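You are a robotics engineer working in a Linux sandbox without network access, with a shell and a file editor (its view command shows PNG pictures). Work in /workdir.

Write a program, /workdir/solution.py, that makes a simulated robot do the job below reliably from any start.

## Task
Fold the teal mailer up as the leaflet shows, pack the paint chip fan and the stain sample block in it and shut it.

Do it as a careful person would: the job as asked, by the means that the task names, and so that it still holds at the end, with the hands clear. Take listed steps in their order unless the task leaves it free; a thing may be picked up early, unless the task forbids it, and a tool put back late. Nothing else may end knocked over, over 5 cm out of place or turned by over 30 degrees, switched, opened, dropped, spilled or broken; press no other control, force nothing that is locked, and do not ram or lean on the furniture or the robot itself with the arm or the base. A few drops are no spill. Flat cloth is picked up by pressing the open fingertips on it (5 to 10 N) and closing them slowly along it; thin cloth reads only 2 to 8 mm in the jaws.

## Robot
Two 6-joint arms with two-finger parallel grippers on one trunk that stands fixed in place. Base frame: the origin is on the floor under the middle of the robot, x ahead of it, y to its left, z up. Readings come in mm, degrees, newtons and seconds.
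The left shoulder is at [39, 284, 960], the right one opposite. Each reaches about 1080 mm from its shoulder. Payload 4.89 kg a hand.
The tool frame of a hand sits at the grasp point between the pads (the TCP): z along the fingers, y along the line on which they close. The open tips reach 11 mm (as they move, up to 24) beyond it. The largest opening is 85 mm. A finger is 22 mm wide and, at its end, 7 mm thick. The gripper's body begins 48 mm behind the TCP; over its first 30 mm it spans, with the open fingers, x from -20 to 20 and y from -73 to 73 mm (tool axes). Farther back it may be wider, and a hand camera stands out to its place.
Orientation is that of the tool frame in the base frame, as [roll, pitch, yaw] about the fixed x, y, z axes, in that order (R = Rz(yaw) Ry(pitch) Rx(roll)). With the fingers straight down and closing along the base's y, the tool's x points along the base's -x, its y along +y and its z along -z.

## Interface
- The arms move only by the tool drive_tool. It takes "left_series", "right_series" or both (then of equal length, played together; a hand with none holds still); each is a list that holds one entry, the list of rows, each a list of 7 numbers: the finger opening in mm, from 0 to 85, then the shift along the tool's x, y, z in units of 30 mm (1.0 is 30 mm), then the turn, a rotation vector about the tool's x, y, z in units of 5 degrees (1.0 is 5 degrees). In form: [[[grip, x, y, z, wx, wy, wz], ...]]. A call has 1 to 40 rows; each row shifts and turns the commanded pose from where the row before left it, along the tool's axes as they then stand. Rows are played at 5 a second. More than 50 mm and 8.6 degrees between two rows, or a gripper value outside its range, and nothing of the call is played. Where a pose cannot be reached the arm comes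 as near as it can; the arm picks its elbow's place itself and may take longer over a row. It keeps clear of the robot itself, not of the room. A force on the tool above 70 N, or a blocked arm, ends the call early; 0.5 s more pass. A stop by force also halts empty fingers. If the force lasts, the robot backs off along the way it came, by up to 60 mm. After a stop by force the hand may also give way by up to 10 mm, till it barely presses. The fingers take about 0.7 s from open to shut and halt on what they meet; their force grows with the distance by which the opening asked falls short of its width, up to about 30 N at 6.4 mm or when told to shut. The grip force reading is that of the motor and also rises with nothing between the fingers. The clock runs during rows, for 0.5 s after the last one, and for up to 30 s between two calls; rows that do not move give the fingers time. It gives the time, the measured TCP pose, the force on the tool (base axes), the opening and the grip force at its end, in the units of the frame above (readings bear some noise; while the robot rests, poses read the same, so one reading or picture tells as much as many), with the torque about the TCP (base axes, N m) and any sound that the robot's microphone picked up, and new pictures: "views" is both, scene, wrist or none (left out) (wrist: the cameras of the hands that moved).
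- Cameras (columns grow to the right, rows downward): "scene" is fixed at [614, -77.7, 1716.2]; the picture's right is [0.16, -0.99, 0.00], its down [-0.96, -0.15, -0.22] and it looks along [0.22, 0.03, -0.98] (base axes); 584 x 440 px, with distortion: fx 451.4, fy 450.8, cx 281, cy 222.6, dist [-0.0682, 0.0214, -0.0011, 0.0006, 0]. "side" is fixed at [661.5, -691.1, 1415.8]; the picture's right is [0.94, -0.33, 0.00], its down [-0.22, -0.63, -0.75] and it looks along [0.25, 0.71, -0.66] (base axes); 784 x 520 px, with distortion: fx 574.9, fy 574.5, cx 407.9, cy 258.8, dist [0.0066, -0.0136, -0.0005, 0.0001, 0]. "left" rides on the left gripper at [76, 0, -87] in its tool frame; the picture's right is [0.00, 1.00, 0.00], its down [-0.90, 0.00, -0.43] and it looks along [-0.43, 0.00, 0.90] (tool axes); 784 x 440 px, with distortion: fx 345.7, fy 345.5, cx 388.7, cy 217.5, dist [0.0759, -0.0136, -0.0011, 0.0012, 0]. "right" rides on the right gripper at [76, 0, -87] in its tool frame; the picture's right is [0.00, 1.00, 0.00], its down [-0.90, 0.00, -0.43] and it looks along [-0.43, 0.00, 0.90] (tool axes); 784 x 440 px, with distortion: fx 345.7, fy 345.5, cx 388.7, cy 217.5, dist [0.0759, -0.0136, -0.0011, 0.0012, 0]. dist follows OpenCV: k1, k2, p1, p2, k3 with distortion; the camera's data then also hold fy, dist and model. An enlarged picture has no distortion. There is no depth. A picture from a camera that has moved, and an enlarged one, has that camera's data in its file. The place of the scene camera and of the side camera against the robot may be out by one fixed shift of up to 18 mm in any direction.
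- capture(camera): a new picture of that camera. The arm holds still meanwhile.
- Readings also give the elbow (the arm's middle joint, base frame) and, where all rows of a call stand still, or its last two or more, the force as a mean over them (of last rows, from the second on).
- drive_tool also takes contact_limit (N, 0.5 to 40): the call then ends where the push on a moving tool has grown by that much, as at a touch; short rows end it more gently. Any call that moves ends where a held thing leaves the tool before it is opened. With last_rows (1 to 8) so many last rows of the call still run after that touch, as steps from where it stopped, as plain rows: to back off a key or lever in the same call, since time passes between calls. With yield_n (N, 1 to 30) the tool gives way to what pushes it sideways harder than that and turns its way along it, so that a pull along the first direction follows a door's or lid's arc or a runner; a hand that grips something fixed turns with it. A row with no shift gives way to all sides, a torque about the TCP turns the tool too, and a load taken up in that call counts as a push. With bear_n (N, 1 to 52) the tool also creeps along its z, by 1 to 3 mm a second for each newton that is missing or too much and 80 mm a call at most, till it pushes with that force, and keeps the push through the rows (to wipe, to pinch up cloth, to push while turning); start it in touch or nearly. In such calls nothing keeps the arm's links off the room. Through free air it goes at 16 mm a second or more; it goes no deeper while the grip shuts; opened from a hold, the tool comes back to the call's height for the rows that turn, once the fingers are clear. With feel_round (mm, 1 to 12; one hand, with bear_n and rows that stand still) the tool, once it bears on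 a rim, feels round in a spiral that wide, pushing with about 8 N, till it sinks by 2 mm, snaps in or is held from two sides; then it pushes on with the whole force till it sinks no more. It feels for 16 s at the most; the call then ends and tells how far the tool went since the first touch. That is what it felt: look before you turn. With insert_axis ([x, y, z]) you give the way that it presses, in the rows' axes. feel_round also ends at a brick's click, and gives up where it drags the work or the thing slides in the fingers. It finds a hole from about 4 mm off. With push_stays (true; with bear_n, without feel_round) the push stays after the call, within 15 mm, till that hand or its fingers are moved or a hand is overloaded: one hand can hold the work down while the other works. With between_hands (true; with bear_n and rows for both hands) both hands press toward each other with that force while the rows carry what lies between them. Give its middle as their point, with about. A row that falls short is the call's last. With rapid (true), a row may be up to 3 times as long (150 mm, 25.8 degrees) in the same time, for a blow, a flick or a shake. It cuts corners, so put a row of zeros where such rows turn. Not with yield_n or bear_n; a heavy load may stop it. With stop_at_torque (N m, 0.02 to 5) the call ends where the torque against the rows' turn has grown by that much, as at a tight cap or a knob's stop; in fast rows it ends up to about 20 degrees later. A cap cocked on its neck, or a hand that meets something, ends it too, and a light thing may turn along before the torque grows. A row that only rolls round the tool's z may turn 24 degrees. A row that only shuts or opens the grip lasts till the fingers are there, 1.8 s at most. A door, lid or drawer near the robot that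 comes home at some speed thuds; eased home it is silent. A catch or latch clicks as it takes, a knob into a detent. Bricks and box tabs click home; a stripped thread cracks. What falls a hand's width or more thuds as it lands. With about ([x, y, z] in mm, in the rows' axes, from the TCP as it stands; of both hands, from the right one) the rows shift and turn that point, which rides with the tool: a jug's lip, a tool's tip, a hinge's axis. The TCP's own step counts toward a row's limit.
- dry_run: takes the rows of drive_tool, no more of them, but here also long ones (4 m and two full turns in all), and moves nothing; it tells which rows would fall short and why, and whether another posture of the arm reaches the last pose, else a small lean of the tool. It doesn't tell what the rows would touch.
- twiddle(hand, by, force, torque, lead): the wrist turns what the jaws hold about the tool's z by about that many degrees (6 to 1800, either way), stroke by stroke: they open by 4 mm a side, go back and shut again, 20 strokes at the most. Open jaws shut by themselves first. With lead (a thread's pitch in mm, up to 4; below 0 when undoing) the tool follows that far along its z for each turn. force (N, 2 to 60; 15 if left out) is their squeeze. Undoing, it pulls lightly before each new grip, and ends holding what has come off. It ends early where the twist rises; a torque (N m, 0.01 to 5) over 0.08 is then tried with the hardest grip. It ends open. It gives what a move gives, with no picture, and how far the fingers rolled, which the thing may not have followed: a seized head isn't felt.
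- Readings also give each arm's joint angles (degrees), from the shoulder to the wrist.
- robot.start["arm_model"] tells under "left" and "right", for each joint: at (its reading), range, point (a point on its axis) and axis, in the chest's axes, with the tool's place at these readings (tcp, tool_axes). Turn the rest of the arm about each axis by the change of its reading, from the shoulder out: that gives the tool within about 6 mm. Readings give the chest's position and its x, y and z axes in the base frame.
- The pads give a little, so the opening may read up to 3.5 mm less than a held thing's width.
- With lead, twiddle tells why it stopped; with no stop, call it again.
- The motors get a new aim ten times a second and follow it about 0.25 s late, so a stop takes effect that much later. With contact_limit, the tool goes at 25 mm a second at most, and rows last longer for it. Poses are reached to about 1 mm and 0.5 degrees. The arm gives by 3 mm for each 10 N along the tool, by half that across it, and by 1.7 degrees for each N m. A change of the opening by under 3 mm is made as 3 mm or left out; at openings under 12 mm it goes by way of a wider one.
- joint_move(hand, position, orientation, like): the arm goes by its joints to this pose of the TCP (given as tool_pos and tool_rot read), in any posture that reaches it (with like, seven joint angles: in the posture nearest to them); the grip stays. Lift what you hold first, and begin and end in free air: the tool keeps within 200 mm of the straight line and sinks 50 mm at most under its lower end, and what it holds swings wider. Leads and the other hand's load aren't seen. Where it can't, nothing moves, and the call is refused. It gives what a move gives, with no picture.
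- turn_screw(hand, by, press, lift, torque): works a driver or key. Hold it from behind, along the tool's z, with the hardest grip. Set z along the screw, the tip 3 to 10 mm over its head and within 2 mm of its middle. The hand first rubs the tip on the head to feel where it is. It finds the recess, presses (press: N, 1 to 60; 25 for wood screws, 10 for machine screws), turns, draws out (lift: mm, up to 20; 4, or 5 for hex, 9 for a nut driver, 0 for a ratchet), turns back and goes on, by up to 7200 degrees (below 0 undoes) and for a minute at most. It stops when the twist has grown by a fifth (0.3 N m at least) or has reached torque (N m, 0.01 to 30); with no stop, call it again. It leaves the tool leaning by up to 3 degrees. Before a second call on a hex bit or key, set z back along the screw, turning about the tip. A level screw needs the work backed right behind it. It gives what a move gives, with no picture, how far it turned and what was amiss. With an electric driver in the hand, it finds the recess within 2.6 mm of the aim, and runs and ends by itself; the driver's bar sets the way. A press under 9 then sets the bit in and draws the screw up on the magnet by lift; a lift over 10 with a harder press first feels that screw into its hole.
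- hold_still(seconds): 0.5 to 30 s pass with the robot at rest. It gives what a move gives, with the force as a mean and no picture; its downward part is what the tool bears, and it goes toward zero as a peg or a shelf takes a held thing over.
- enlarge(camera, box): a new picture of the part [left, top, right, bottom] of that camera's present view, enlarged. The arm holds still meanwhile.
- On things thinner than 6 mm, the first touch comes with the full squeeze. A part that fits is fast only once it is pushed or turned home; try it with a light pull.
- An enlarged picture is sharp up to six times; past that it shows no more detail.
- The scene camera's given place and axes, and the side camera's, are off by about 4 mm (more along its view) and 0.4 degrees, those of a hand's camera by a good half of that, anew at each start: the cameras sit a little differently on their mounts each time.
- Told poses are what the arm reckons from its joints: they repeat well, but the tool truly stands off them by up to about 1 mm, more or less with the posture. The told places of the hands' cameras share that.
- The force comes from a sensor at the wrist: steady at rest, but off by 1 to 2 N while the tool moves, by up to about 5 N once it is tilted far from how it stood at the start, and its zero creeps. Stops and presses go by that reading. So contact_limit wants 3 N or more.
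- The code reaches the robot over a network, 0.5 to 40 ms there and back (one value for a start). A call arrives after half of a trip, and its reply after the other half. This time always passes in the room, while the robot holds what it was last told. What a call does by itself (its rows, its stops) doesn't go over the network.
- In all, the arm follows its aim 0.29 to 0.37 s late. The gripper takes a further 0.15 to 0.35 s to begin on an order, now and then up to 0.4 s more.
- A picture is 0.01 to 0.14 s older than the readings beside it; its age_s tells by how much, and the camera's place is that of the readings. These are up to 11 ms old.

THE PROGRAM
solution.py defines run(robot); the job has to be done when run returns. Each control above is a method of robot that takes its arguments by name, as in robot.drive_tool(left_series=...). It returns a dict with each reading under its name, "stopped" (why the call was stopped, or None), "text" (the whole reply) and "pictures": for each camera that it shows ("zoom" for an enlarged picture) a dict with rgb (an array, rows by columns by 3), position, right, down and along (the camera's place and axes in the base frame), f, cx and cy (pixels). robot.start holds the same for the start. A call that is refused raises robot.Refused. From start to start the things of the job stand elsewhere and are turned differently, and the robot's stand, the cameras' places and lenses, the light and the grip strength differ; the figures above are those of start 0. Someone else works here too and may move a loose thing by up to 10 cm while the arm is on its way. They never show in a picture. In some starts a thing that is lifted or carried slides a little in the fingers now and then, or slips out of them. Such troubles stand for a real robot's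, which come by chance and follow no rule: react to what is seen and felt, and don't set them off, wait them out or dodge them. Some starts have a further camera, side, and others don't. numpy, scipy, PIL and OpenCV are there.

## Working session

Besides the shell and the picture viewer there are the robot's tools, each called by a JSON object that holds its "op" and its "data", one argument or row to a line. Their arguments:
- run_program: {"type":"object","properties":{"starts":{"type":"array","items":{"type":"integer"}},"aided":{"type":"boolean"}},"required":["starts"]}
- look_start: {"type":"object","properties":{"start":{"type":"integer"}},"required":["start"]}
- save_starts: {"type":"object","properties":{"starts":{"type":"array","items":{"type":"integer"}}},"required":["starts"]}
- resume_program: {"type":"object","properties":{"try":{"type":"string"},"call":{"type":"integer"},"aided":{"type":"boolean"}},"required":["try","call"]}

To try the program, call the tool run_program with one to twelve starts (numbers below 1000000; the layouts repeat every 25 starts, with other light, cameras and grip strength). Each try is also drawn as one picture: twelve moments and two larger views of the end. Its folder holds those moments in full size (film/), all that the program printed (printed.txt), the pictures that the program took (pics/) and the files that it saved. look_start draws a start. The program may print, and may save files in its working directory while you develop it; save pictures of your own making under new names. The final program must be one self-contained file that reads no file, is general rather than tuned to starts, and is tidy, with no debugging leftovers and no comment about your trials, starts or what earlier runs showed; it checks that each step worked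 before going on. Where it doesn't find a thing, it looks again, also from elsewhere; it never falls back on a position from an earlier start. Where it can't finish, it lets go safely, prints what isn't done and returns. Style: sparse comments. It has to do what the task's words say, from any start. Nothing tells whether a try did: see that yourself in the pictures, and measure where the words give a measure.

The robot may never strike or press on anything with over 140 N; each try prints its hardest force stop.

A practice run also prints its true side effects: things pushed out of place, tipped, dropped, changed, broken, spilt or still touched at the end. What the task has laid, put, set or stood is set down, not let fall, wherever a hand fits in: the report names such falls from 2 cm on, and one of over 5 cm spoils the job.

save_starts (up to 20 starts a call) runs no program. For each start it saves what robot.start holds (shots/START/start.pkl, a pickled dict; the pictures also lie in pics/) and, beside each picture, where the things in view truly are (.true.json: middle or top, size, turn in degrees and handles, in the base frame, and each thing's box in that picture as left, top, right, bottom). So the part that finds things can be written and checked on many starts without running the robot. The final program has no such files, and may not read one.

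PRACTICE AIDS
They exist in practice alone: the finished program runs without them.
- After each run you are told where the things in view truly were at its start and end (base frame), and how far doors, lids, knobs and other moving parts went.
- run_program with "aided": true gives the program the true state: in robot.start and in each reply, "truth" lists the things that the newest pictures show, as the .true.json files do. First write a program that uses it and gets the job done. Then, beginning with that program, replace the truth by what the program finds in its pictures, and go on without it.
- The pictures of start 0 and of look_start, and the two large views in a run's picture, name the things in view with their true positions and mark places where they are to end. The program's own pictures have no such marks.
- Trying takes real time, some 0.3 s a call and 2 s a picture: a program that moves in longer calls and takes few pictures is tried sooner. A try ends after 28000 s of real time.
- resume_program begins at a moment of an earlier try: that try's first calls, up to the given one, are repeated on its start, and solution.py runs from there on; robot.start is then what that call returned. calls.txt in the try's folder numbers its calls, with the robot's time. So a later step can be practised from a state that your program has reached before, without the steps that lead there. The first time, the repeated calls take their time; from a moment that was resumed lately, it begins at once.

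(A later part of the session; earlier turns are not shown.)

```bash
cd /workdir; cat dev/poses.py; cat dev/aided.py; cat dev/mk.sh
```

```text
# ---------------------------------------------------------------- grips and pushes, in the mailer frame

def in_corner(corner, R, gap):
    """Shut fingers on the bench in the nook between an ear and a side wall."""
    points = finger_points(0) @ R.T
    floor = points[:, 2].min()
    low = points[points[:, 2] < floor + 2.3, :2] * corner
    x, y = (np.array([137, 52.7]) + gap - low.min(0)) * corner
    return tips_at([x, y, -floor], R)


def on_base(x, y, right, back, camera=-Y):
    return standing(x, y, CARD, aim(lean(right, back), camera))


def on_wing(s, back, lid, wing, width):
    angles = {"back": back, "lid": lid, ("wing", s): wing}
    return astride(("wing", s), (s * 89, 131), angles, rot(Z, 30 * s) @ X * s, -Y, width)


def under_front(s, fold, gap=0.0):
    """A shut finger on the outside of the front wall, near its overhanging end."""
    tilt = np.radians(np.interp(fold, [0, 45, 130], [63, 64, 50]))
    R = aim(Z * np.cos(tilt) + rot(Z, s * 38) @ -Y * np.sin(tilt), Z)
    return against("front", (s * 74, -103), {"front": fold}, R, gap)


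def on_front(x, fold, camera, width):
    return astride("front", (x, -84), {"front": fold}, -Y, camera, width)


def on_back_end(s, fold, width):
    return astride("back", (s * 76, 77), {"back": fold}, rot(Z, 30 * s) @ X * s, Y, width)


def at_ear(wall, s, fold, bend, gap=0.0):
    out = 1 if wall == "back" else -1
    if wall == "back":
        R = aim(lean(s * np.interp(bend, [120, 170], [52, 56]), np.interp(bend, [-10, 30, 120, 170], [15, 0, -8, -24])))
    else:
        R = aim(lean(s * 42, np.interp(bend, [-30, 0, 90, 170], [-24, -14, -4, 14])))
    return against((wall + "_ear", s), (s * 123, out * 70), {wall: fold, (wall + "_ear", s): bend}, R, gap)


def side_angles(s, total):
    return {("outer", s): min(total, 90), ("top", s): np.clip(total - 90, 0, 90), ("inner", s): max(total - 180, 0)}


def under_side(s, fold, gap=0.0):
    """A shut finger on the outside of the outer wall, from below the overhang until it stands."""
    tilt = np.radians(np.interp(fold, [0, 45, 90], [61, 61, 50]))
    swing = np.interp(fold, [20, 80], [1, 0])
    R = aim(Z * np.cos(tilt) + rot(Z, -s * 70 * swing) @ X * s * np.sin(tilt), -Y - Z * swing)
    return against(("outer", s), (s * 141, -37), side_angles(s, fold), R, gap)


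def across_side(s, inner, outer, z):
    """Upright jaws across a side wall, their pads at the two distances from the mailer's middle."""
    return tips_at([s * (inner + outer) / 2, -8, z], aim(Z), outer - inner)


def round_corner(s, inner, turn, low):
    """Open jaws: one fingertip at `inner`, the other at height `low` against the outside of the front corner."""
    way = rot(Z, -turn) @ X
    edge = inner + np.outer(np.linspace(-11, 11, 12), np.cross(Z, way))
    steps = np.arange(0, 85, 0.25)
    swept = edge + steps[:, None, None] * way
    within = ((swept[..., 0] < 94.8) & (swept[..., 1] > -52.8)).any(1)
    across = (way * steps[within].max() + Z * (low - inner[2])) * [s, 1, 1]
    camera = np.cross(way, Z) * [s, 1, 1]
    wrist = Z - unit(across) * unit(across)[2]
    return tips_at(np.multiply(inner, [s, 1, 1]) + across / 2, aim(wrist, camera), np.linalg.norm(across))


BACK_FOLD = [(a, np.interp(a, [60, 146], [0, -52]), np.interp(a, [0, 50], [30, 0])) for a in span(0, 146, 7)]
BACK_EASE = [(a, np.interp(a, [80, 146], [-25, -52]), 0) for a in span(140, 80, 8)]
ROLL = [((113, 4, 95), 102, 53), ((88, 4, 92), 86, 53), ((68, 2, 84), 66, 53), ((52, -2, 75), 50, 52),
               ((46, -8, 62), 42, 48), ((46, -20, 46), 25, 42), ((52, -16, 38), 0, 38), ((62, -10, 30), 0, 30)]


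def lid_angles(lid, tuck=0.0, **more):
    return {"back": 90, "lid": lid, "tuck": tuck, **more}


def on_tuck(s, x, lid, tuck, width):
    return astride("tuck", (x, 243), lid_angles(lid, tuck), Y, X * s, width)


def at_wing(s, bend, gap=0.0):
    side = rot(Z, -s * np.interp(bend, [0, 90, 170], [0, 25, 55])) @ X * s
    R = aim(Z * np.cos(np.radians(55)) + side * np.sin(np.radians(55)), Z)
    return against(("wing", s), (s * 119, 170), {**lid_angles(0), ("wing", s): bend}, R, gap)


def on_wall_top(s):
    return tips_at([s * 98.5, -22, 65], aim(lean(s * 17, -6), X * s))


def behind_lid(s, lid, gap=0.0):
    R = aim(lean(s * 40, np.interp(lid, [-10, 60], [12, 0])), -Y)
    return against("lid", (s * 25, 192), lid_angles(lid), R, gap)


def over_ridge(s, lid, tuck, width=36):
    """Open jaws with one tip on the lid and one on the tuck flap."""
    behind, bend = np.interp(tuck, [57, 116], [13, 32]), np.radians(tuck)
    ahead = np.sqrt(width ** 2 - (behind * np.sin(bend)) ** 2) - behind * np.cos(bend)
    frames = panel_frames(lid_angles(lid, tuck))
    a = frames["lid"][0] @ [s * 25, 213.7 - behind, 0] + frames["lid"][1]
    b = frames["tuck"][0] @ [s * 25, 213.7 + ahead, 0] + frames["tuck"][1]
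    return tips_at((a + b) / 2, aim(np.cross(X, a - b), X * s), width + 2)


def on_lid(s, lid, width, back):
    """The rear finger of open jaws on the lid, near its front crease."""
    F, t = panel_frames(lid_angles(lid))["lid"]
    middle = F @ [s * 25, 186, 0] + t - rot(X, -back) @ Y * width / 2
    return tips_at(middle, aim(lean(0, back), X * s), width)


def on_good(good, place, height):
    """Jaws across a thing that lies in this place, in its own frame."""
    wrist = reaching(good.hand, place.origin) @ place.R
    wrist[1] = np.clip(wrist[1], -0.14, 0.14)
    R = aim(wrist, X * (1 if place.R[0, 0] < 0 else -1))
    return standing(0, 0, height, R, good.width)


def viewpoint(s, target):
    """A hand whose camera sees the target from that hand's side, above the fingers."""
    eye = np.array([min(target[0] - 30, 730), target[1] * 0.7 - s * 320, target[2] + 385])
    R = aim(eye - target - Z * 35, Z) @ rot(Y, 15)
    return Pose(eye - R @ [76, 0, -87], R, 85.0)


import pickle
np.set_printoptions(suppress=True,precision=1,linewidth=200)
SH={'front wall':'F','back wall':'B','lid':'L','tuck flap':'T','left lid wing':'lW','right lid wing':'rW','left front ear':'lFE','right front ear':'rFE','left back ear':'lBE','right back ear':'rBE','left outer wall':'lO','right outer wall':'rO','left wall top':'lT','right wall top':'rT','left inner wall':'lI','right inner wall':'rI'}
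KEY={'F':'front','B':'back','L':'lid','T':'tuck',**{a+k:(n,s) for a,s in(('l',-1),('r',1)) for k,n in dict(W='wing',FE='front_ear',BE='back_ear',O='outer',T='top',I='inner').items()}}
def say(t): open('log.txt','a').write(t+'\n')
class Spy:
    def __init__(s,robot): s.r=robot; s.start=robot.start; s.Refused=robot.Refused; s.n=0; s.T={}; s.take(robot.start); s.clock=0
    def take(s,r):
        if r.get('truth'): s.T={t['name']:t for t in r['truth']}
        s.clock=r.get('clock',getattr(s,'clock',0))
    def __getattr__(s,k):
        f=getattr(s.r,k)
        def g(**kw):
            r=f(**kw); s.n+=1; s.take(r)
            for l in r['text'].split('\n'):
                if l.startswith('heard'): say('  '+l)
            if r.get('stopped') and 'as much as' not in r['stopped']: say(f'  [{s.n}] '+r['stopped'][:70])
            return r
        return g
def true_box(T,bench=721.8):
    m=T['teal mailer']; yaw=m['yaw']; est=[(np.degrees(np.arctan2(t['axis'][1],t['axis'][0]))-yaw+45)%90-45 for n in('left outer wall','right outer wall','front wall','back wall') if (t:=T.get('teal mailer '+n))]
    return Place([*m['centre'][:2],bench],yaw+(np.mean(est) if est else 0))
def true_angles(T): return {KEY[SH[n[12:]]]:t['now'] for n,t in T.items() if 'now' in t}
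def short(A): return ' '.join(f'{n}={A[k]:.0f}' for n,k in KEY.items() if k in A and abs(A[k])>3.5 and abs(A[k]-90)>2.5)
class Logged:
    count=0
    def log(s,tag=""):
        o=f'[{s.robot.n} t{s.robot.clock:.0f}] {tag}'
        for h in HAND:
            f=s.arms.force(h)@s.box.R
            if s.arms.measured(h).p[2]<s.bench+230 and np.linalg.norm(f)>5: o+=f'|{HAND[h][0]}{f.round().astype(int)}'
        T=s.robot.T
        if 'teal mailer' in T:
            b=true_box(T); o+=f'|{s.box.local(b.origin)[:2].round().astype(int)} {s.box.turn_to(b):.0f} '+short(true_angles(T))
        say(o)
    def shoot(s,cams,tag):
        pics={};T={}
        for c in cams: pics[c]=s.robot.capture(camera=c)['pictures'][c]; T.update(s.robot.T)
        s.robot.T=T; s.count+=1
        pickle.dump(dict(step=s.step,tag=tag,pics=pics,T=T,angles=dict(s.angles),box=None if s.box is None else(s.box.origin,s.box.yaw),edge=s.edge,tools={h:tuple(s.arms.measured(h)) for h in HAND}),open(f'look_{s.count:02d}.pkl','wb'))
        return T
class Eyes:
    def __init__(s,r): pass
class Dev(Logged,Job):
    tries=1
    def survey(s):
        s.bench=721.8; T=dict(s.robot.T)
        s.fly({h:Pose(np.array([480.,-450*h,1000]),HOME,85.) for h in HAND}); T.update(s.shoot(['scene','left','right'],'first'))
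        s.box=true_box(T); s.edge=EDGES[min(BLANKS,key=lambda k:np.hypot(*(s.box.origin[:2]-BLANKS[k])))]
        s.goods={g:Place([*T[g.name]['centre'][:2],s.bench],T[g.name]['yaw']) for g in(FAN,BLOCK)}; s.look()
    def look(s):
        s.park(*HAND); T=s.shoot(['left','right'],'look'); s.log('== '+s.step); s.box=true_box(T); s.angles.update(true_angles(T))
        for g in(FAN,BLOCK):
            if g.name in T: s.goods[g]=Place([*T[g.name]['centre'][:2],s.bench],T[g.name]['yaw'])
    def look_closely(s,g):
        T=s.shoot([HAND[g.hand]],g.name)
        if g.name not in T: T=s.shoot(['scene'],g.name)
        p=Place([*T[g.name]['centre'][:2],s.bench],T[g.name]['yaw'])
        if not p.near(s.goods[g],8,181): say(f'  {g.name} moved {p.origin-s.goods[g].origin}')
        return Place(p.origin,p.yaw+180*round((s.goods[g].yaw-p.yaw)/180))
    def attempt(s,step,action,done,tries): super().attempt(step,action,done,3 if step.startswith(('pack','move','slide')) else 1)
def run(robot):
    j=Dev(Spy(robot))
    try: script(j); print('DONE')
    except Trouble as e: print('TROUBLE',j.step,str(e)[:200]); j.log('trouble')
EDGES={**{k:570 for k in range(25)},**{k:620 for k in(0,1,3,6,10,16,17,23)},14:670}
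BLANKS= {0: (762.0, -62.0), 1: (735.0, 26.0), 2: (771.0, 37.0), 3: (781.0, -33.0), 4: (711.0, -12.0), 5: (856.0, 154.0), 6: (861.0, 42.0), 7: (772.0, 188.0), 8: (770.0, 24.0), 9: (749.0, -24.0), 10: (774.0, 62.0), 11: (692.0, -45.0), 12: (711.0, 101.0), 13: (760.0, 0.0), 14: (779.0, 8.0), 15: (798.0, 17.0), 16: (762.0, 54.0), 17: (769.0, -117.0), 18: (750.0, 94.0), 19: (720.0, -10.0), 20: (795.0, 136.0), 21: (823.0, 82.0), 22: (814.0, 236.0), 23: (791.0, -69.0), 24: (724.0, 29.0)}
def resume(j,edge,**ang):
    j.bench=721.8; j.edge=edge
    for h in HAND:
        if j.arms.goal[h].w<12: j.arms.goal[h]=j.arms.goal[h]._replace(w=0.0)
    T=j.shoot(['left','right'],'resume'); j.box=true_box(T); j.angles=dict(back=60,lid=-20,front=60); j.angles.update(true_angles(T)); j.angles.update(ang)
#!/bin/bash
# usage: mk.sh 'script body'
cd /workdir; cat dev/core.py dev/poses.py dev/job.py dev/aided.py > solution.py
printf 'def script(j):\n' >> solution.py; echo "$1" | sed 's/^/    /' >> solution.py; python3 -m py_compile solution.py
```

```bash
cd /workdir; cat dev/job.py
```

```text
# ---------------------------------------------------------------- the job

class Job:
    def __init__(self, robot):
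        self.robot, self.arms, self.eyes = robot, Arms(robot), Eyes(robot)
        self.bench = self.edge = self.box = self.near = None
        self.angles, self.goods, self.locked, self.step = {}, {}, set(), "find the mailer"

    # ------------------------------------------------------------ moving about

    def go(self, paths, **options):
        """Move along poses given in the mailer's frame."""
        return self.arms.move({s: [self.box.pose(p) for p in path] for s, path in paths.items()}, **options)

    def grip(self, s, width):
        self.arms.move({s: [self.arms.goal[s]._replace(w=width)] * 3})
        return self.arms.measured(s).w

    def pinch(self, s, least=1.5, most=5.5):
        if not least < self.grip(s, 0) < most:
            raise Trouble(f"the {HAND[s]} hand missed its hold")

    def aloft(self, s, pose):
        way = to_arm(s, pose.p - pose.R[:, 2] * 260)
        return shifted(pose, Z * max(self.bench + 275 - pose.p[2], 0) + unit(way) * max(np.linalg.norm(way) - 850, 0))

    def fly(self, targets):
        """Up, across and down to poses in the base frame, above all that stands on the bench."""
        paths = {}
        for s, pose in targets.items():
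            up, over = self.aloft(s, self.arms.goal[s]), self.aloft(s, pose)
            paths[s] = [between(up, over, share) for share in np.linspace(0, 1, 5)] + [pose] * 4
        self.arms.move(paths, step=48, turn=8.4)
        self.arms.sync(*targets)

    def arrive(self, s, pose):
        self.fly({s: self.box.pose(pose)})

    def park(self, *hands):
        self.fly({s: viewpoint(s, self.box.origin) for s in hands})

    def touch_down(self, s, depth, force=4):
        """Sink until the fingers touch; gives how far they went."""
        start = self.arms.goal[s]
        if not self.arms.move({s: [shifted(start, -Z * depth)]}, step=2, contact_limit=force):
            raise Trouble("found nothing under the fingers")
        return start.p[2] - self.arms.goal[s].p[2]

    def hold_down(self, s, pose, force=38):
        self.arrive(s, shifted(pose, Z * 9))
        self.touch_down(s, 17)
        held = self.arms.goal[s]
        self.arms.settle(s, 8, bear_n=force, push_stays=True,
                         insert_axis=[float(x) for x in held.R.T @ unit(0.15 * unit(to_arm(s, held.p)) - Z)])

    def let_up(self, s):
        held = shifted(self.arms.goal[s], Z * 26)
        self.arms.move({s: [held, drawn_back(held, 110)]}, step=20)

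    def let_go(self):
        """Open what is pinched and draw both hands back the way they point."""
        for s in HAND:
            if self.arms.goal[s].p[2] < self.bench + 240:
                self.arms.sync(s)
                width = self.arms.measured(s).w
                if width > 1.5:
                    self.grip(s, min(width + 22, 85))
                self.arms.move({s: [drawn_back(self.arms.goal[s], 90)]}, step=15)
        self.park(*HAND)

    def attempt(self, step, action, done, tries=3):
        """Repeat an action, with a new look each time, until its result is seen."""
        self.step, failure = step, "it did not stay as it should"
        for _ in range(tries):
            try:
                action()
            except Trouble as error:
                failure = error
                self.log(f"trouble {error}")
                self.let_go()
            self.look()
            if done():
                return
        raise Trouble(failure)

    def folded(self, least, *panels):
        return all(self.angles.get(panel, 0) > least for panel in panels)

    # ------------------------------------------------------------ making room

    def sideways(self):
        return Place([self.edge + 50, 0, self.bench], 180 * round(self.box.yaw / 180))

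    def lid_away(self):
        return Place([self.edge + 16, 0, self.bench], -90)

    def way_sideways(self):
        pulled = Place([min(self.box.origin[0], self.edge + 130), *self.box.origin[1:]], self.box.yaw)
        return self.box.way_to(pulled, 4) + pulled.way_to(self.sideways())

    def room(self, good, place):
        """How far a thing in this place stays from all that the blank will sweep over."""
        blank = np.vstack([points for points, _ in RIMS.values()])
        tray = blank[blank[:, 1] < 114]
        swept = np.vstack([p.point(blank) for p in self.way_sideways()]
                          + [p.point(tray) for p in self.sideways().way_to(self.lid_away())])
        beyond = np.abs(place.local(swept)[:, :2]) - [good.length / 2, good.width / 2]
        return np.linalg.norm(np.maximum(beyond, 0), axis=1).min()

    def make_room(self, good):
        place = self.goods[good]
        spots = [Place([self.edge + x, -good.hand * y, self.bench], 0) for x in range(130, 291, 40)
                 for y in range(330, int(max(430, abs(place.origin[1]))) + 1, 20)]
        spot = max(spots, key=lambda p: min(self.room(good, p), 45) - np.linalg.norm(p.origin - place.origin) / 100)
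        grasp = self.pick(good, 4)
        spot = Place(spot.origin, 180 * round(self.goods[good].yaw / 180))
        route = [shifted(p.pose(grasp), Z * 14) for p in self.goods[good].way_to(spot, 4)]
        self.arms.move({good.hand: route + route[-1:] * 2}, step=20, turn=6, laden=True)
        self.arms.move({good.hand: [shifted(spot.pose(grasp), -Z * 3)]}, step=3, contact_limit=4)
        self.grip(good.hand, good.width + 16)
        self.goods[good] = spot

    def pick(self, good, height):
        """Take a thing by its long sides; gives the grasp in its own frame."""
        s = good.hand
        for _ in range(4):
            place = self.goods[good]
            self.fly({s: drawn_back(place.pose(on_good(good, place, height)), 125, 85)})
            self.goods[good] = self.look_closely(good)
            if place.near(self.goods[good], 25, 15):
                break
        place = self.goods[good]
        grasp = on_good(good, place, height)
        ready = place.pose(grasp)._replace(w=good.width + 22)
        self.arms.move({s: [drawn_back(ready, 32)] * 3}, step=25)
        if self.arms.move({s: [ready]}, step=5, contact_limit=6):
            raise Trouble(f"the fingers landed on something beside the {good.name}")
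        self.pinch(s, good.width - 4, good.width + 3)
        return grasp._replace(w=0)

    def lay_sideways(self):
        """Cage the blank between two fingertips and slide it until one side overhangs the bench's edge."""
        places = self.way_sideways()
        first, last = places[0], places[-1]
        m = self.near = -1 if last.yaw % 360 == 0 else 1
        way = 1 if first.turn_to(last) >= 0 else -1
        camera = -Y * np.sign(places[10].R[0, 1] or 1)

        def finger(s, place, gap, height):
            corner = np.array([-m * way * s, m * s])
            R = aim(reaching(s, place.point([*(corner * [146, 62]), 0])) @ place.R, camera)
            return shifted(place.pose(in_corner(corner, R, gap)), Z * height)

        self.fly({s: finger(s, first, 10, 9) for s in HAND})
        floor = {s: 9 - self.touch_down(s, 18) for s in HAND if self.arms.goal[s].p[0] > self.edge + 18}
        level = {s: floor.get(s, min(floor.values())) - 0.8 for s in HAND}
        self.log(f"floor {floor}")
        self.arms.move({s: [finger(s, first, 10, level[s]), finger(s, first, 1.2, level[s])] for s in HAND}, step=4)
        self.arms.move({s: [finger(s, place, 1.2, level[s]) for place in places] for s in HAND}, step=14, turn=5)
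        self.arms.move({s: [finger(s, last, 1.2, level[s]), finger(s, last, 8, 2), finger(s, last, 8, 120)] for s in HAND})
        self.box = last

    # ------------------------------------------------------------ the tray

    def fold_back(self):
        m = self.near
        self.hold_down(-m, on_base(0, -12, 0, -40))
        self.arrive(m, shifted(on_wing(m, 0, 0, 50, 60), [m * 80, 40, 70]))
        self.go({m: [shifted(on_wing(m, 0, 0, 40, 60), [m * 55, 30, 6]), on_wing(m, *BACK_FOLD[0], 60)]}, step=20)
        self.pinch(m)
        self.go({m: [on_wing(m, *angles, 0) for angles in BACK_FOLD]}, step=10, turn=6)
        self.log("back")
        self.go({m: [on_wing(m, *angles, 0) for angles in BACK_EASE]}, step=10, turn=6)
        self.grip(m, 36)
        self.go({m: [drawn_back(on_wing(m, *BACK_EASE[-1], 36), 75)]}, step=20)
        self.let_up(-m)
        self.angles.update(back=62, lid=-20)

    def fold_front(self):
        m = self.near
        self.hold_down(m, on_base(0, 18, 0, 4))
        self.arrive(-m, drawn_back(under_front(m, -8, 3), 45))
        self.go({-m: [under_front(m, fold) for fold in span(-8, 134, 6)]}, step=10, turn=6)
        self.log("front")
        self.go({-m: [under_front(m, fold) for fold in span(125, 60, 12)] + [drawn_back(under_front(m, 55), 50)]}, step=14)
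        self.park(-m)
        self.let_up(m)
        self.angles.update(front=64)

    def turn_lid_away(self):
        s, m = -self.near, self.near
        grasp = on_front(m * 30, 78, X * m, 50)
        self.arrive(s, drawn_back(grasp, 45))
        self.go({s: [grasp]}, step=15)
        self.pinch(s)
        upright = on_front(m * 30, 88, X * m, 0)
        self.arms.move({s: [place.pose(upright) for place in self.box.way_to(self.lid_away())]}, step=15, turn=6, laden=True)
        self.box = self.lid_away()
        self.grip(s, 36)

    def fold_ear(self, wall, s, fold, most):
        start = at_ear(wall, s, fold, -12, 14)
        self.arrive(s, drawn_back(start, 65))
        self.go({s: [start]}, step=25)
        self.go({s: [at_ear(wall, s, np.interp(bend, [-12, 20], [fold, 90]), bend) for bend in span(-12, most, 10)]}, step=9)
        self.log(f"{wall} ear")
        self.go({s: [at_ear(wall, s, 90, bend) for bend in span(most - 15, 55, 20)]
                 + [drawn_back(at_ear(wall, s, 90, 55), 70)]}, step=14)
        self.angles[wall + "_ear", s] = most / 2

    def crease_side(self, s):
        """Turn both ears in and raise the outer wall once, so that it no longer lies flat."""
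        self.hold_down(-s, on_base(-s * 10, 8, -s * 3, -4))
        walls_held = self.folded(70, ("outer", -s))
        for wall in ("front", "back"):
            if not self.folded(45, (wall + "_ear", s)):
                self.fold_ear(wall, s, *((85, 172) if walls_held else (75, 140)))
        self.arrive(s, drawn_back(under_side(s, -6, 3), 50))
        self.go({s: [under_side(s, fold) for fold in span(-6, 92, 6)]}, step=9, turn=5)
        self.log("outer")
        self.go({s: [under_side(s, fold) for fold in span(80, 32, 12)] + [drawn_back(under_side(s, 28), 60)]}, step=15)
        self.park(s)
        self.let_up(-s)
        self.angles["outer", s] = 41

    def take_side(self, s):
        self.arrive(s, across_side(s, 72, 108, 80))
        self.go({s: [across_side(s, 72, 108, 27)]}, step=15)
        self.pinch(s, 7, 12)

    def roll_side(self, s):
        """Roll the side wall over the ears while the other hand keeps the tray and its back wall in place."""
        first, holder = round_corner(s, *ROLL[0]), {}
        if self.folded(70, ("outer", -s)):
            self.take_side(-s)
        else:
            entry = on_back_end(-s, self.angles["back"], 45)
            self.arrive(-s, drawn_back(entry, 90))
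            self.go({-s: [entry]}, step=15)
            self.pinch(-s)
            holder = {-s: [on_back_end(-s, 90, 0)]}
        approach = [shifted(first, [s * x, -32, z]) for x, z in ((135, -38), (95, -34), (40, -10), (3, 0))]
        self.arrive(s, approach[0])
        self.go({s: approach[1:]}, step=10)
        self.go({s: [first], **holder}, step=5, turn=4)
        self.go({s: [round_corner(s, *stage) for stage in ROLL[1:]]}, step=6, turn=5)
        self.log("rolled")
        self.angles.update({**side_angles(s, 270), ("front_ear", s): 90, ("back_ear", s): 90, "front": 86, "back": 88})
        self.lock_side(s)
        self.grip(-s, 32)
        self.arms.move({-s: [drawn_back(self.arms.goal[-s], 80)]}, step=20)

    def lock_side(self, s):
        """Squeeze the double wall shut and press on its top until the tab clicks into the base."""
        self.arms.heard("click")
        for _ in range(4):
            self.go({s: [across_side(s, 83, 95.5, 24)._replace(w=0)] * 4}, step=4)
            self.log(f"squeezed {self.arms.measured(s).w}")
            if self.arms.heard("click"):
                self.locked.add(s)
                break
            self.go({s: [across_side(s, 64, 95.5, 24)] * 3}, step=6)
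        self.go({s: [across_side(s, 76, 104, 24)] * 3})
        self.go({s: [across_side(s, 76, 104, 90), across_side(s, 89, 89, 85)] + [across_side(s, 89, 89, 73)] * 3}, step=20)
        self.touch_down(s, 15, 15)
        self.log("pressed")
        if self.arms.heard("click"):
            self.locked.add(s)
        self.park(s)

    def relock_side(self, s):
        self.take_side(-s)
        self.arrive(s, across_side(s, 60, 104, 80))
        self.go({s: [across_side(s, 60, 104, 24)]}, step=15)
        self.lock_side(s)
        self.grip(-s, 32)

    # ------------------------------------------------------------ packing and shutting

    def packing_place(self):
        return Place([np.clip(700, self.edge + 48, self.edge + 100), 0, self.bench], -90)

    def slide_tray(self):
        self.take_side(-1)
        grasp = across_side(-1, 85.3, 94.8, 27)._replace(w=0)
        self.arms.move({-1: [self.packing_place().pose(grasp)]}, step=12, turn=4, laden=True)
        self.box = self.packing_place()
        self.grip(-1, 32)

    def pack(self, good, floor):
        """Carry a thing in over the side wall, clear of the lid, and set it on what lies at that height."""
        s = good.hand
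        grasp = self.pick(good, 2.5)
        start = self.goods[good]
        yaw = self.box.yaw + 180 * round((start.yaw - self.box.yaw) / 180)

        def held(x, z):
            return Place(self.box.point([s * x, 0, z]), yaw).pose(grasp)

        route = [shifted(start.pose(grasp), Z * 25), held(240, 25), held(175, 78)] + [held(0, 78)] * 3
        self.arms.move({s: route}, step=20, turn=6, laden=True)
        self.arms.sync(s)
        lowest = max(floor - 3, 17)
        self.arms.move({s: [held(0, lowest + 16)] * 3}, step=12, laden=True)
        self.arms.move({s: [held(0, lowest)]}, step=2, contact_limit=4)
        self.log("placed")
        self.grip(s, good.width + 5)
        self.arms.move({s: [held(0, 78)._replace(w=good.width + 5)]}, step=12)
        self.goods[good] = Place(self.box.point(Z * floor), yaw)

    def take_tuck(self, s):
        """Pinch the tuck flap from above and stand the lid upright."""
        upright = on_tuck(s, -s * 20, 0, 0, 70)
        slope = np.radians(self.angles["back"] + self.angles["lid"] - 90)
        grasp = tips_at([-s * 20, 51.4 - 135 * np.sin(slope), 64 + 129 * np.cos(slope)], aim(lean(0, -12), X * s), 76)
        self.arrive(s, shifted(grasp, Z * 45))
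        self.go({s: [grasp, upright]}, step=15)
        self.pinch(s)
        self.angles["lid"] = -4

    def fold_wing(self, s):
        self.take_tuck(-s)
        start = at_wing(s, -12, 14)
        self.arrive(s, drawn_back(start, 65))
        self.go({s: [start]}, step=25)
        self.go({s: [at_wing(s, bend) for bend in span(-12, 172, 10)]}, step=9)
        self.log("wing")
        self.go({s: [at_wing(s, bend) for bend in span(157, 60, 20)] + [drawn_back(at_wing(s, 60), 70)]}, step=14)
        self.park(s)
        self.grip(-s, 50)
        self.angles["wing", s] = 88

    def fold_tuck(self):
        self.hold_down(-1, on_wall_top(-1), 22)
        self.take_tuck(1)
        self.go({1: [on_tuck(1, -20, -50 * share, 115 * share, 0) for share in span(0, 1, 0.08)]}, step=10, turn=6)
        self.log("tuck")
        self.go({1: [on_tuck(1, -20, lid, 65 - lid, 0) for lid in span(-50, 5, 8)]}, step=10, turn=6)
        self.grip(1, 36)
        self.go({1: [drawn_back(on_tuck(1, -20, 5, 60, 36), 70)]}, step=20)
        self.park(1)
        self.let_up(-1)
        self.angles["tuck"] = 58

    def lower_lid(self):
        """Tip the lid forward, so that the wings go in between the side walls."""
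        self.hold_down(-1, on_wall_top(-1), 22)
        start = behind_lid(1, self.angles["lid"] - 8, 10)
        self.arrive(1, drawn_back(start, 90))
        self.go({1: [start]}, step=25)
        self.go({1: [behind_lid(1, lid) for lid in span(self.angles["lid"], 67, 6)]}, step=9)
        self.log("lid")
        self.go({1: [behind_lid(1, lid) for lid in span(60, 20, 10)] + [drawn_back(behind_lid(1, 20), 60)]}, step=15)
        self.park(1)
        self.let_up(-1)
        self.angles["lid"] = 32

    def shut_lid(self):
        """Bend the tuck flap under between the jaws, lead it in behind the front wall and press the lid home."""
        self.hold_down(-1, on_wall_top(-1), 22)
        lid = min(self.angles["lid"], 46)
        self.arrive(1, drawn_back(over_ridge(1, lid, 57), 45))
        self.go({1: [over_ridge(1, *angles) for angles in ((lid, 57), (46, 64), (46, 80), (47, 100), (48, 116))]}, step=6, turn=4)
        self.log("ridge")
        self.go({1: [over_ridge(1, 58, 116), over_ridge(1, 67, 110)]}, step=5, turn=4)
        self.log("entered")
        self.go({1: [on_lid(1, 67, 70, -20)] + [on_lid(1, lid, 70, -10) for lid in span(70, 82, 4)]
                 + [on_lid(1, 82, 70, 8)] * 3}, step=5, turn=5)
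        self.touch_down(1, 20, 8)
        self.log("pressed")
        self.park(1)
        self.let_up(-1)
        self.angles.update(lid=90, tuck=90)

    def do(self, first=0):
        self.survey()
        steps = []
        for good in (FAN, BLOCK):
            if self.room(good, self.goods[good]) < 22:
                steps.append((f"move the {good.name} aside", lambda good=good: self.make_room(good), lambda good=good: self.room(good, self.goods[good]) > 12))
        steps += [("slide the blank to the edge", self.lay_sideways, lambda: self.box.near(self.sideways(), 8, 3)),
                  ("fold the back wall", self.fold_back, lambda: self.folded(45, "back")),
                  ("fold the front wall", self.fold_front, lambda: self.folded(45, "front")),
                  ("turn the mailer", self.turn_lid_away, lambda: self.box.near(self.lid_away(), 9, 4))]
        for s in HAND:
            steps += [(f"crease {s}", lambda s=s: self.crease_side(s), lambda s=s: self.folded(45, ("front_ear", s), ("back_ear", s)) and self.folded(25, ("outer", s))),
                      (f"roll {s}", lambda s=s: self.roll_side(s), lambda s=s: self.folded(75, ("outer", s), ("inner", s)))]
        for s in HAND:
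            steps += [(f"lock {s}", lambda s=s: s in self.locked or self.relock_side(s), lambda s=s: s in self.locked)]
        steps += [("slide tray", self.slide_tray, lambda: self.box.near(self.packing_place(), 15, 6))]
        for good, floor in ((FAN, CARD), (BLOCK, CARD + GOOD_HEIGHT)):
            steps += [(f"pack {good.name}", lambda good=good, floor=floor: self.pack(good, floor), lambda good=good: self.goods[good].near(self.box, 25, 181))]
        for s in HAND:
            steps += [(f"wing {s}", lambda s=s: self.fold_wing(s), lambda s=s: self.folded(78, ("wing", s)))]
        steps += [("tuck", self.fold_tuck, lambda: self.folded(42, "tuck")),
                  ("lower lid", self.lower_lid, lambda: self.folded(20, "lid")),
                  ("shut", self.shut_lid, lambda: self.folded(84, "lid"))]
        for step in steps:
            self.attempt(*step, tries=self.tries)
```

```bash
cd /workdir; sed -n '/^def script/,$p' solution.py; cat runs/032_start2/log.txt; ls runs/030_start2 runs/030_start0
```

```text
def script(j):
    resume(j,570); s=1
    R2=[((113,4,95),102,53),((88,4,92),86,53),((68,2,84),66,53),((52,0,75),52,52),((44,2,62),50,48),((44,2,46),50,42),((52,-10,34),50,32),((60,-22,25),50,25)]
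    first=round_corner(s,*R2[0]); entry=on_back_end(-s,j.angles['back'],45)
    j.arrive(-s,drawn_back(entry,90)); j.go({-s:[entry]},step=15); j.pinch(-s)
    approach=[shifted(first,[s*x,-32,z]) for x,z in((135,-38),(95,-34),(40,-10),(3,0))]
    j.arrive(s,approach[0]); j.go({s:approach[1:]},step=10); j.go({s:[first],-s:[on_back_end(-s,90,0)]},step=5,turn=4); j.log('first')
    for st in R2[1:]:
        j.go({s:[round_corner(s,*st)]},step=6,turn=5); j.log(str(st))
    shut=round_corner(s,(76.9,-42.9,24.5),50,24.5)
    for k in range(5):
        j.go({s:[shut._replace(w=0)]*4},step=4); j.log(f'sq {j.arms.measured(s).w}')
        if j.arms.heard('click'): break
        j.go({s:[round_corner(s,(64,-27.5,24.5),50,24.5)]*3},step=6); j.log('open')
[8 t244] first|r[ 5 -3  2]|[-1  3] 1 lW=8 rO=81 rT=7 rI=7
[9 t245] ((88, 4, 92), 86, 53)|r[11 -3  4]|l[-7  2 -3]|[-4  0] -1 lW=8 rT=11 rI=8
[10 t247] ((68, 2, 84), 66, 53)|r[ 6 -1  2]|l[-5  0 -2]|[-3 -1] -1 lW=8 rT=47 rI=12
[11 t249] ((52, 0, 75), 52, 52)|[-1 -1] -1 F=85 lW=8 rT=68 rI=10
[12 t251] ((44, 2, 62), 50, 48)|[-2  0] -1 F=84 lW=8 rT=83 rI=10
  [13] stopped in row 2 (right hand): the held thing left the tool; the comma
[14 t253] ((44, 2, 46), 50, 42)|[0 0] 0 F=85 lW=8 rT=96 rI=20
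  [15] stopped in row 2 (right hand): the held thing left the tool; the comma
[16 t255] ((52, -10, 34), 50, 32)|[-1  1] 0 F=85 lW=8 rT=98 rI=41
[17 t257] ((60, -22, 25), 50, 25)|[-1  0] 0 F=86 lW=8 rT=98 rI=58
[18 t259] sq 18.4|[-1  0] -1 F=86 lW=8 rT=70 rI=110
[19 t260] open|[-2  1] 0 F=83 lW=8 rT=78 rI=101
[20 t262] sq 19.3|[-1  0] -1 F=86 lW=8 rT=80 rI=101
[21 t264] open|[-1  1] 0 F=83 lW=8 rT=80 rI=99
  heard: click
[22 t266] sq 18.4|[0 0] 0 F=87 lW=8 rT=81 rI=99
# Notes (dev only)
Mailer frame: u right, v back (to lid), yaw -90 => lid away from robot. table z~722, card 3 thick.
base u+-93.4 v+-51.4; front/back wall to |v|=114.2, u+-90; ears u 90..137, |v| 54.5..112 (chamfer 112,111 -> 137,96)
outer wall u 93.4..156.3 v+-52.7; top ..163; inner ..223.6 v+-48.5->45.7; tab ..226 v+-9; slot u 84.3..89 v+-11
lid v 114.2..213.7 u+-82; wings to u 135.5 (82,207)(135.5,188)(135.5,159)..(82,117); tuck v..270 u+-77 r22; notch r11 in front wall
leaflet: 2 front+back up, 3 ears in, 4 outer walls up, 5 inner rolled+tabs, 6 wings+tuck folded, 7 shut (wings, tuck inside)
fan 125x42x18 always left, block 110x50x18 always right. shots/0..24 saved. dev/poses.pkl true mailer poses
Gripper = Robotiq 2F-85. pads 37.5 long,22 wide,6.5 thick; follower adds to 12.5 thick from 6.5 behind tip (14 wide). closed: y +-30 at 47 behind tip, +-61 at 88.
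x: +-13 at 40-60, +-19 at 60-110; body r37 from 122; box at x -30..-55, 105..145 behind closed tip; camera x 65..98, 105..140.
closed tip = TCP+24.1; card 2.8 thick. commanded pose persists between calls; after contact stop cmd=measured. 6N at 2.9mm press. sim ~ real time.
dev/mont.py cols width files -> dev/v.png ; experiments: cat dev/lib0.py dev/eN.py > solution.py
Plain press >~10N relaxes by itself to 2N after the call (cmd pose changes!) -> use bear_n+push_stays. mu finger~1, table~0.4
true yaws: 0 -125.8; 1 -119.5; 2 -72.1; 3 -147.5; 4 -68.4; 5 113.9; 6 114.2; 7 152; 8 -59.6; 9 -73.1; 10 -134.2; 11 -89.2; 12 -55.2; 13 -101.3; 14 -65; 15 22.1; 16 -120.6; 17 -53.7; 18 -29.7; 19 -76.2; 20 -53.2; 21 131.2; 22 -51.6; 23 -9.2; 24 -106.1
runs/030_start0:
calls.txt
film
film.png
log.txt
look_01.pkl
look_02.pkl
look_03.pkl
look_04.pkl
look_05.pkl
look_06.pkl
look_07.pkl
look_08.pkl
look_09.pkl
look_10.pkl
pics
printed.txt
solution.py

runs/030_start2:
calls.txt
film
film.png
log.txt
look_01.pkl
look_02.pkl
look_03.pkl
look_04.pkl
look_05.pkl
look_06.pkl
look_07.pkl
look_08.pkl
look_09.pkl
look_10.pkl
pics
printed.txt
solution.py
```

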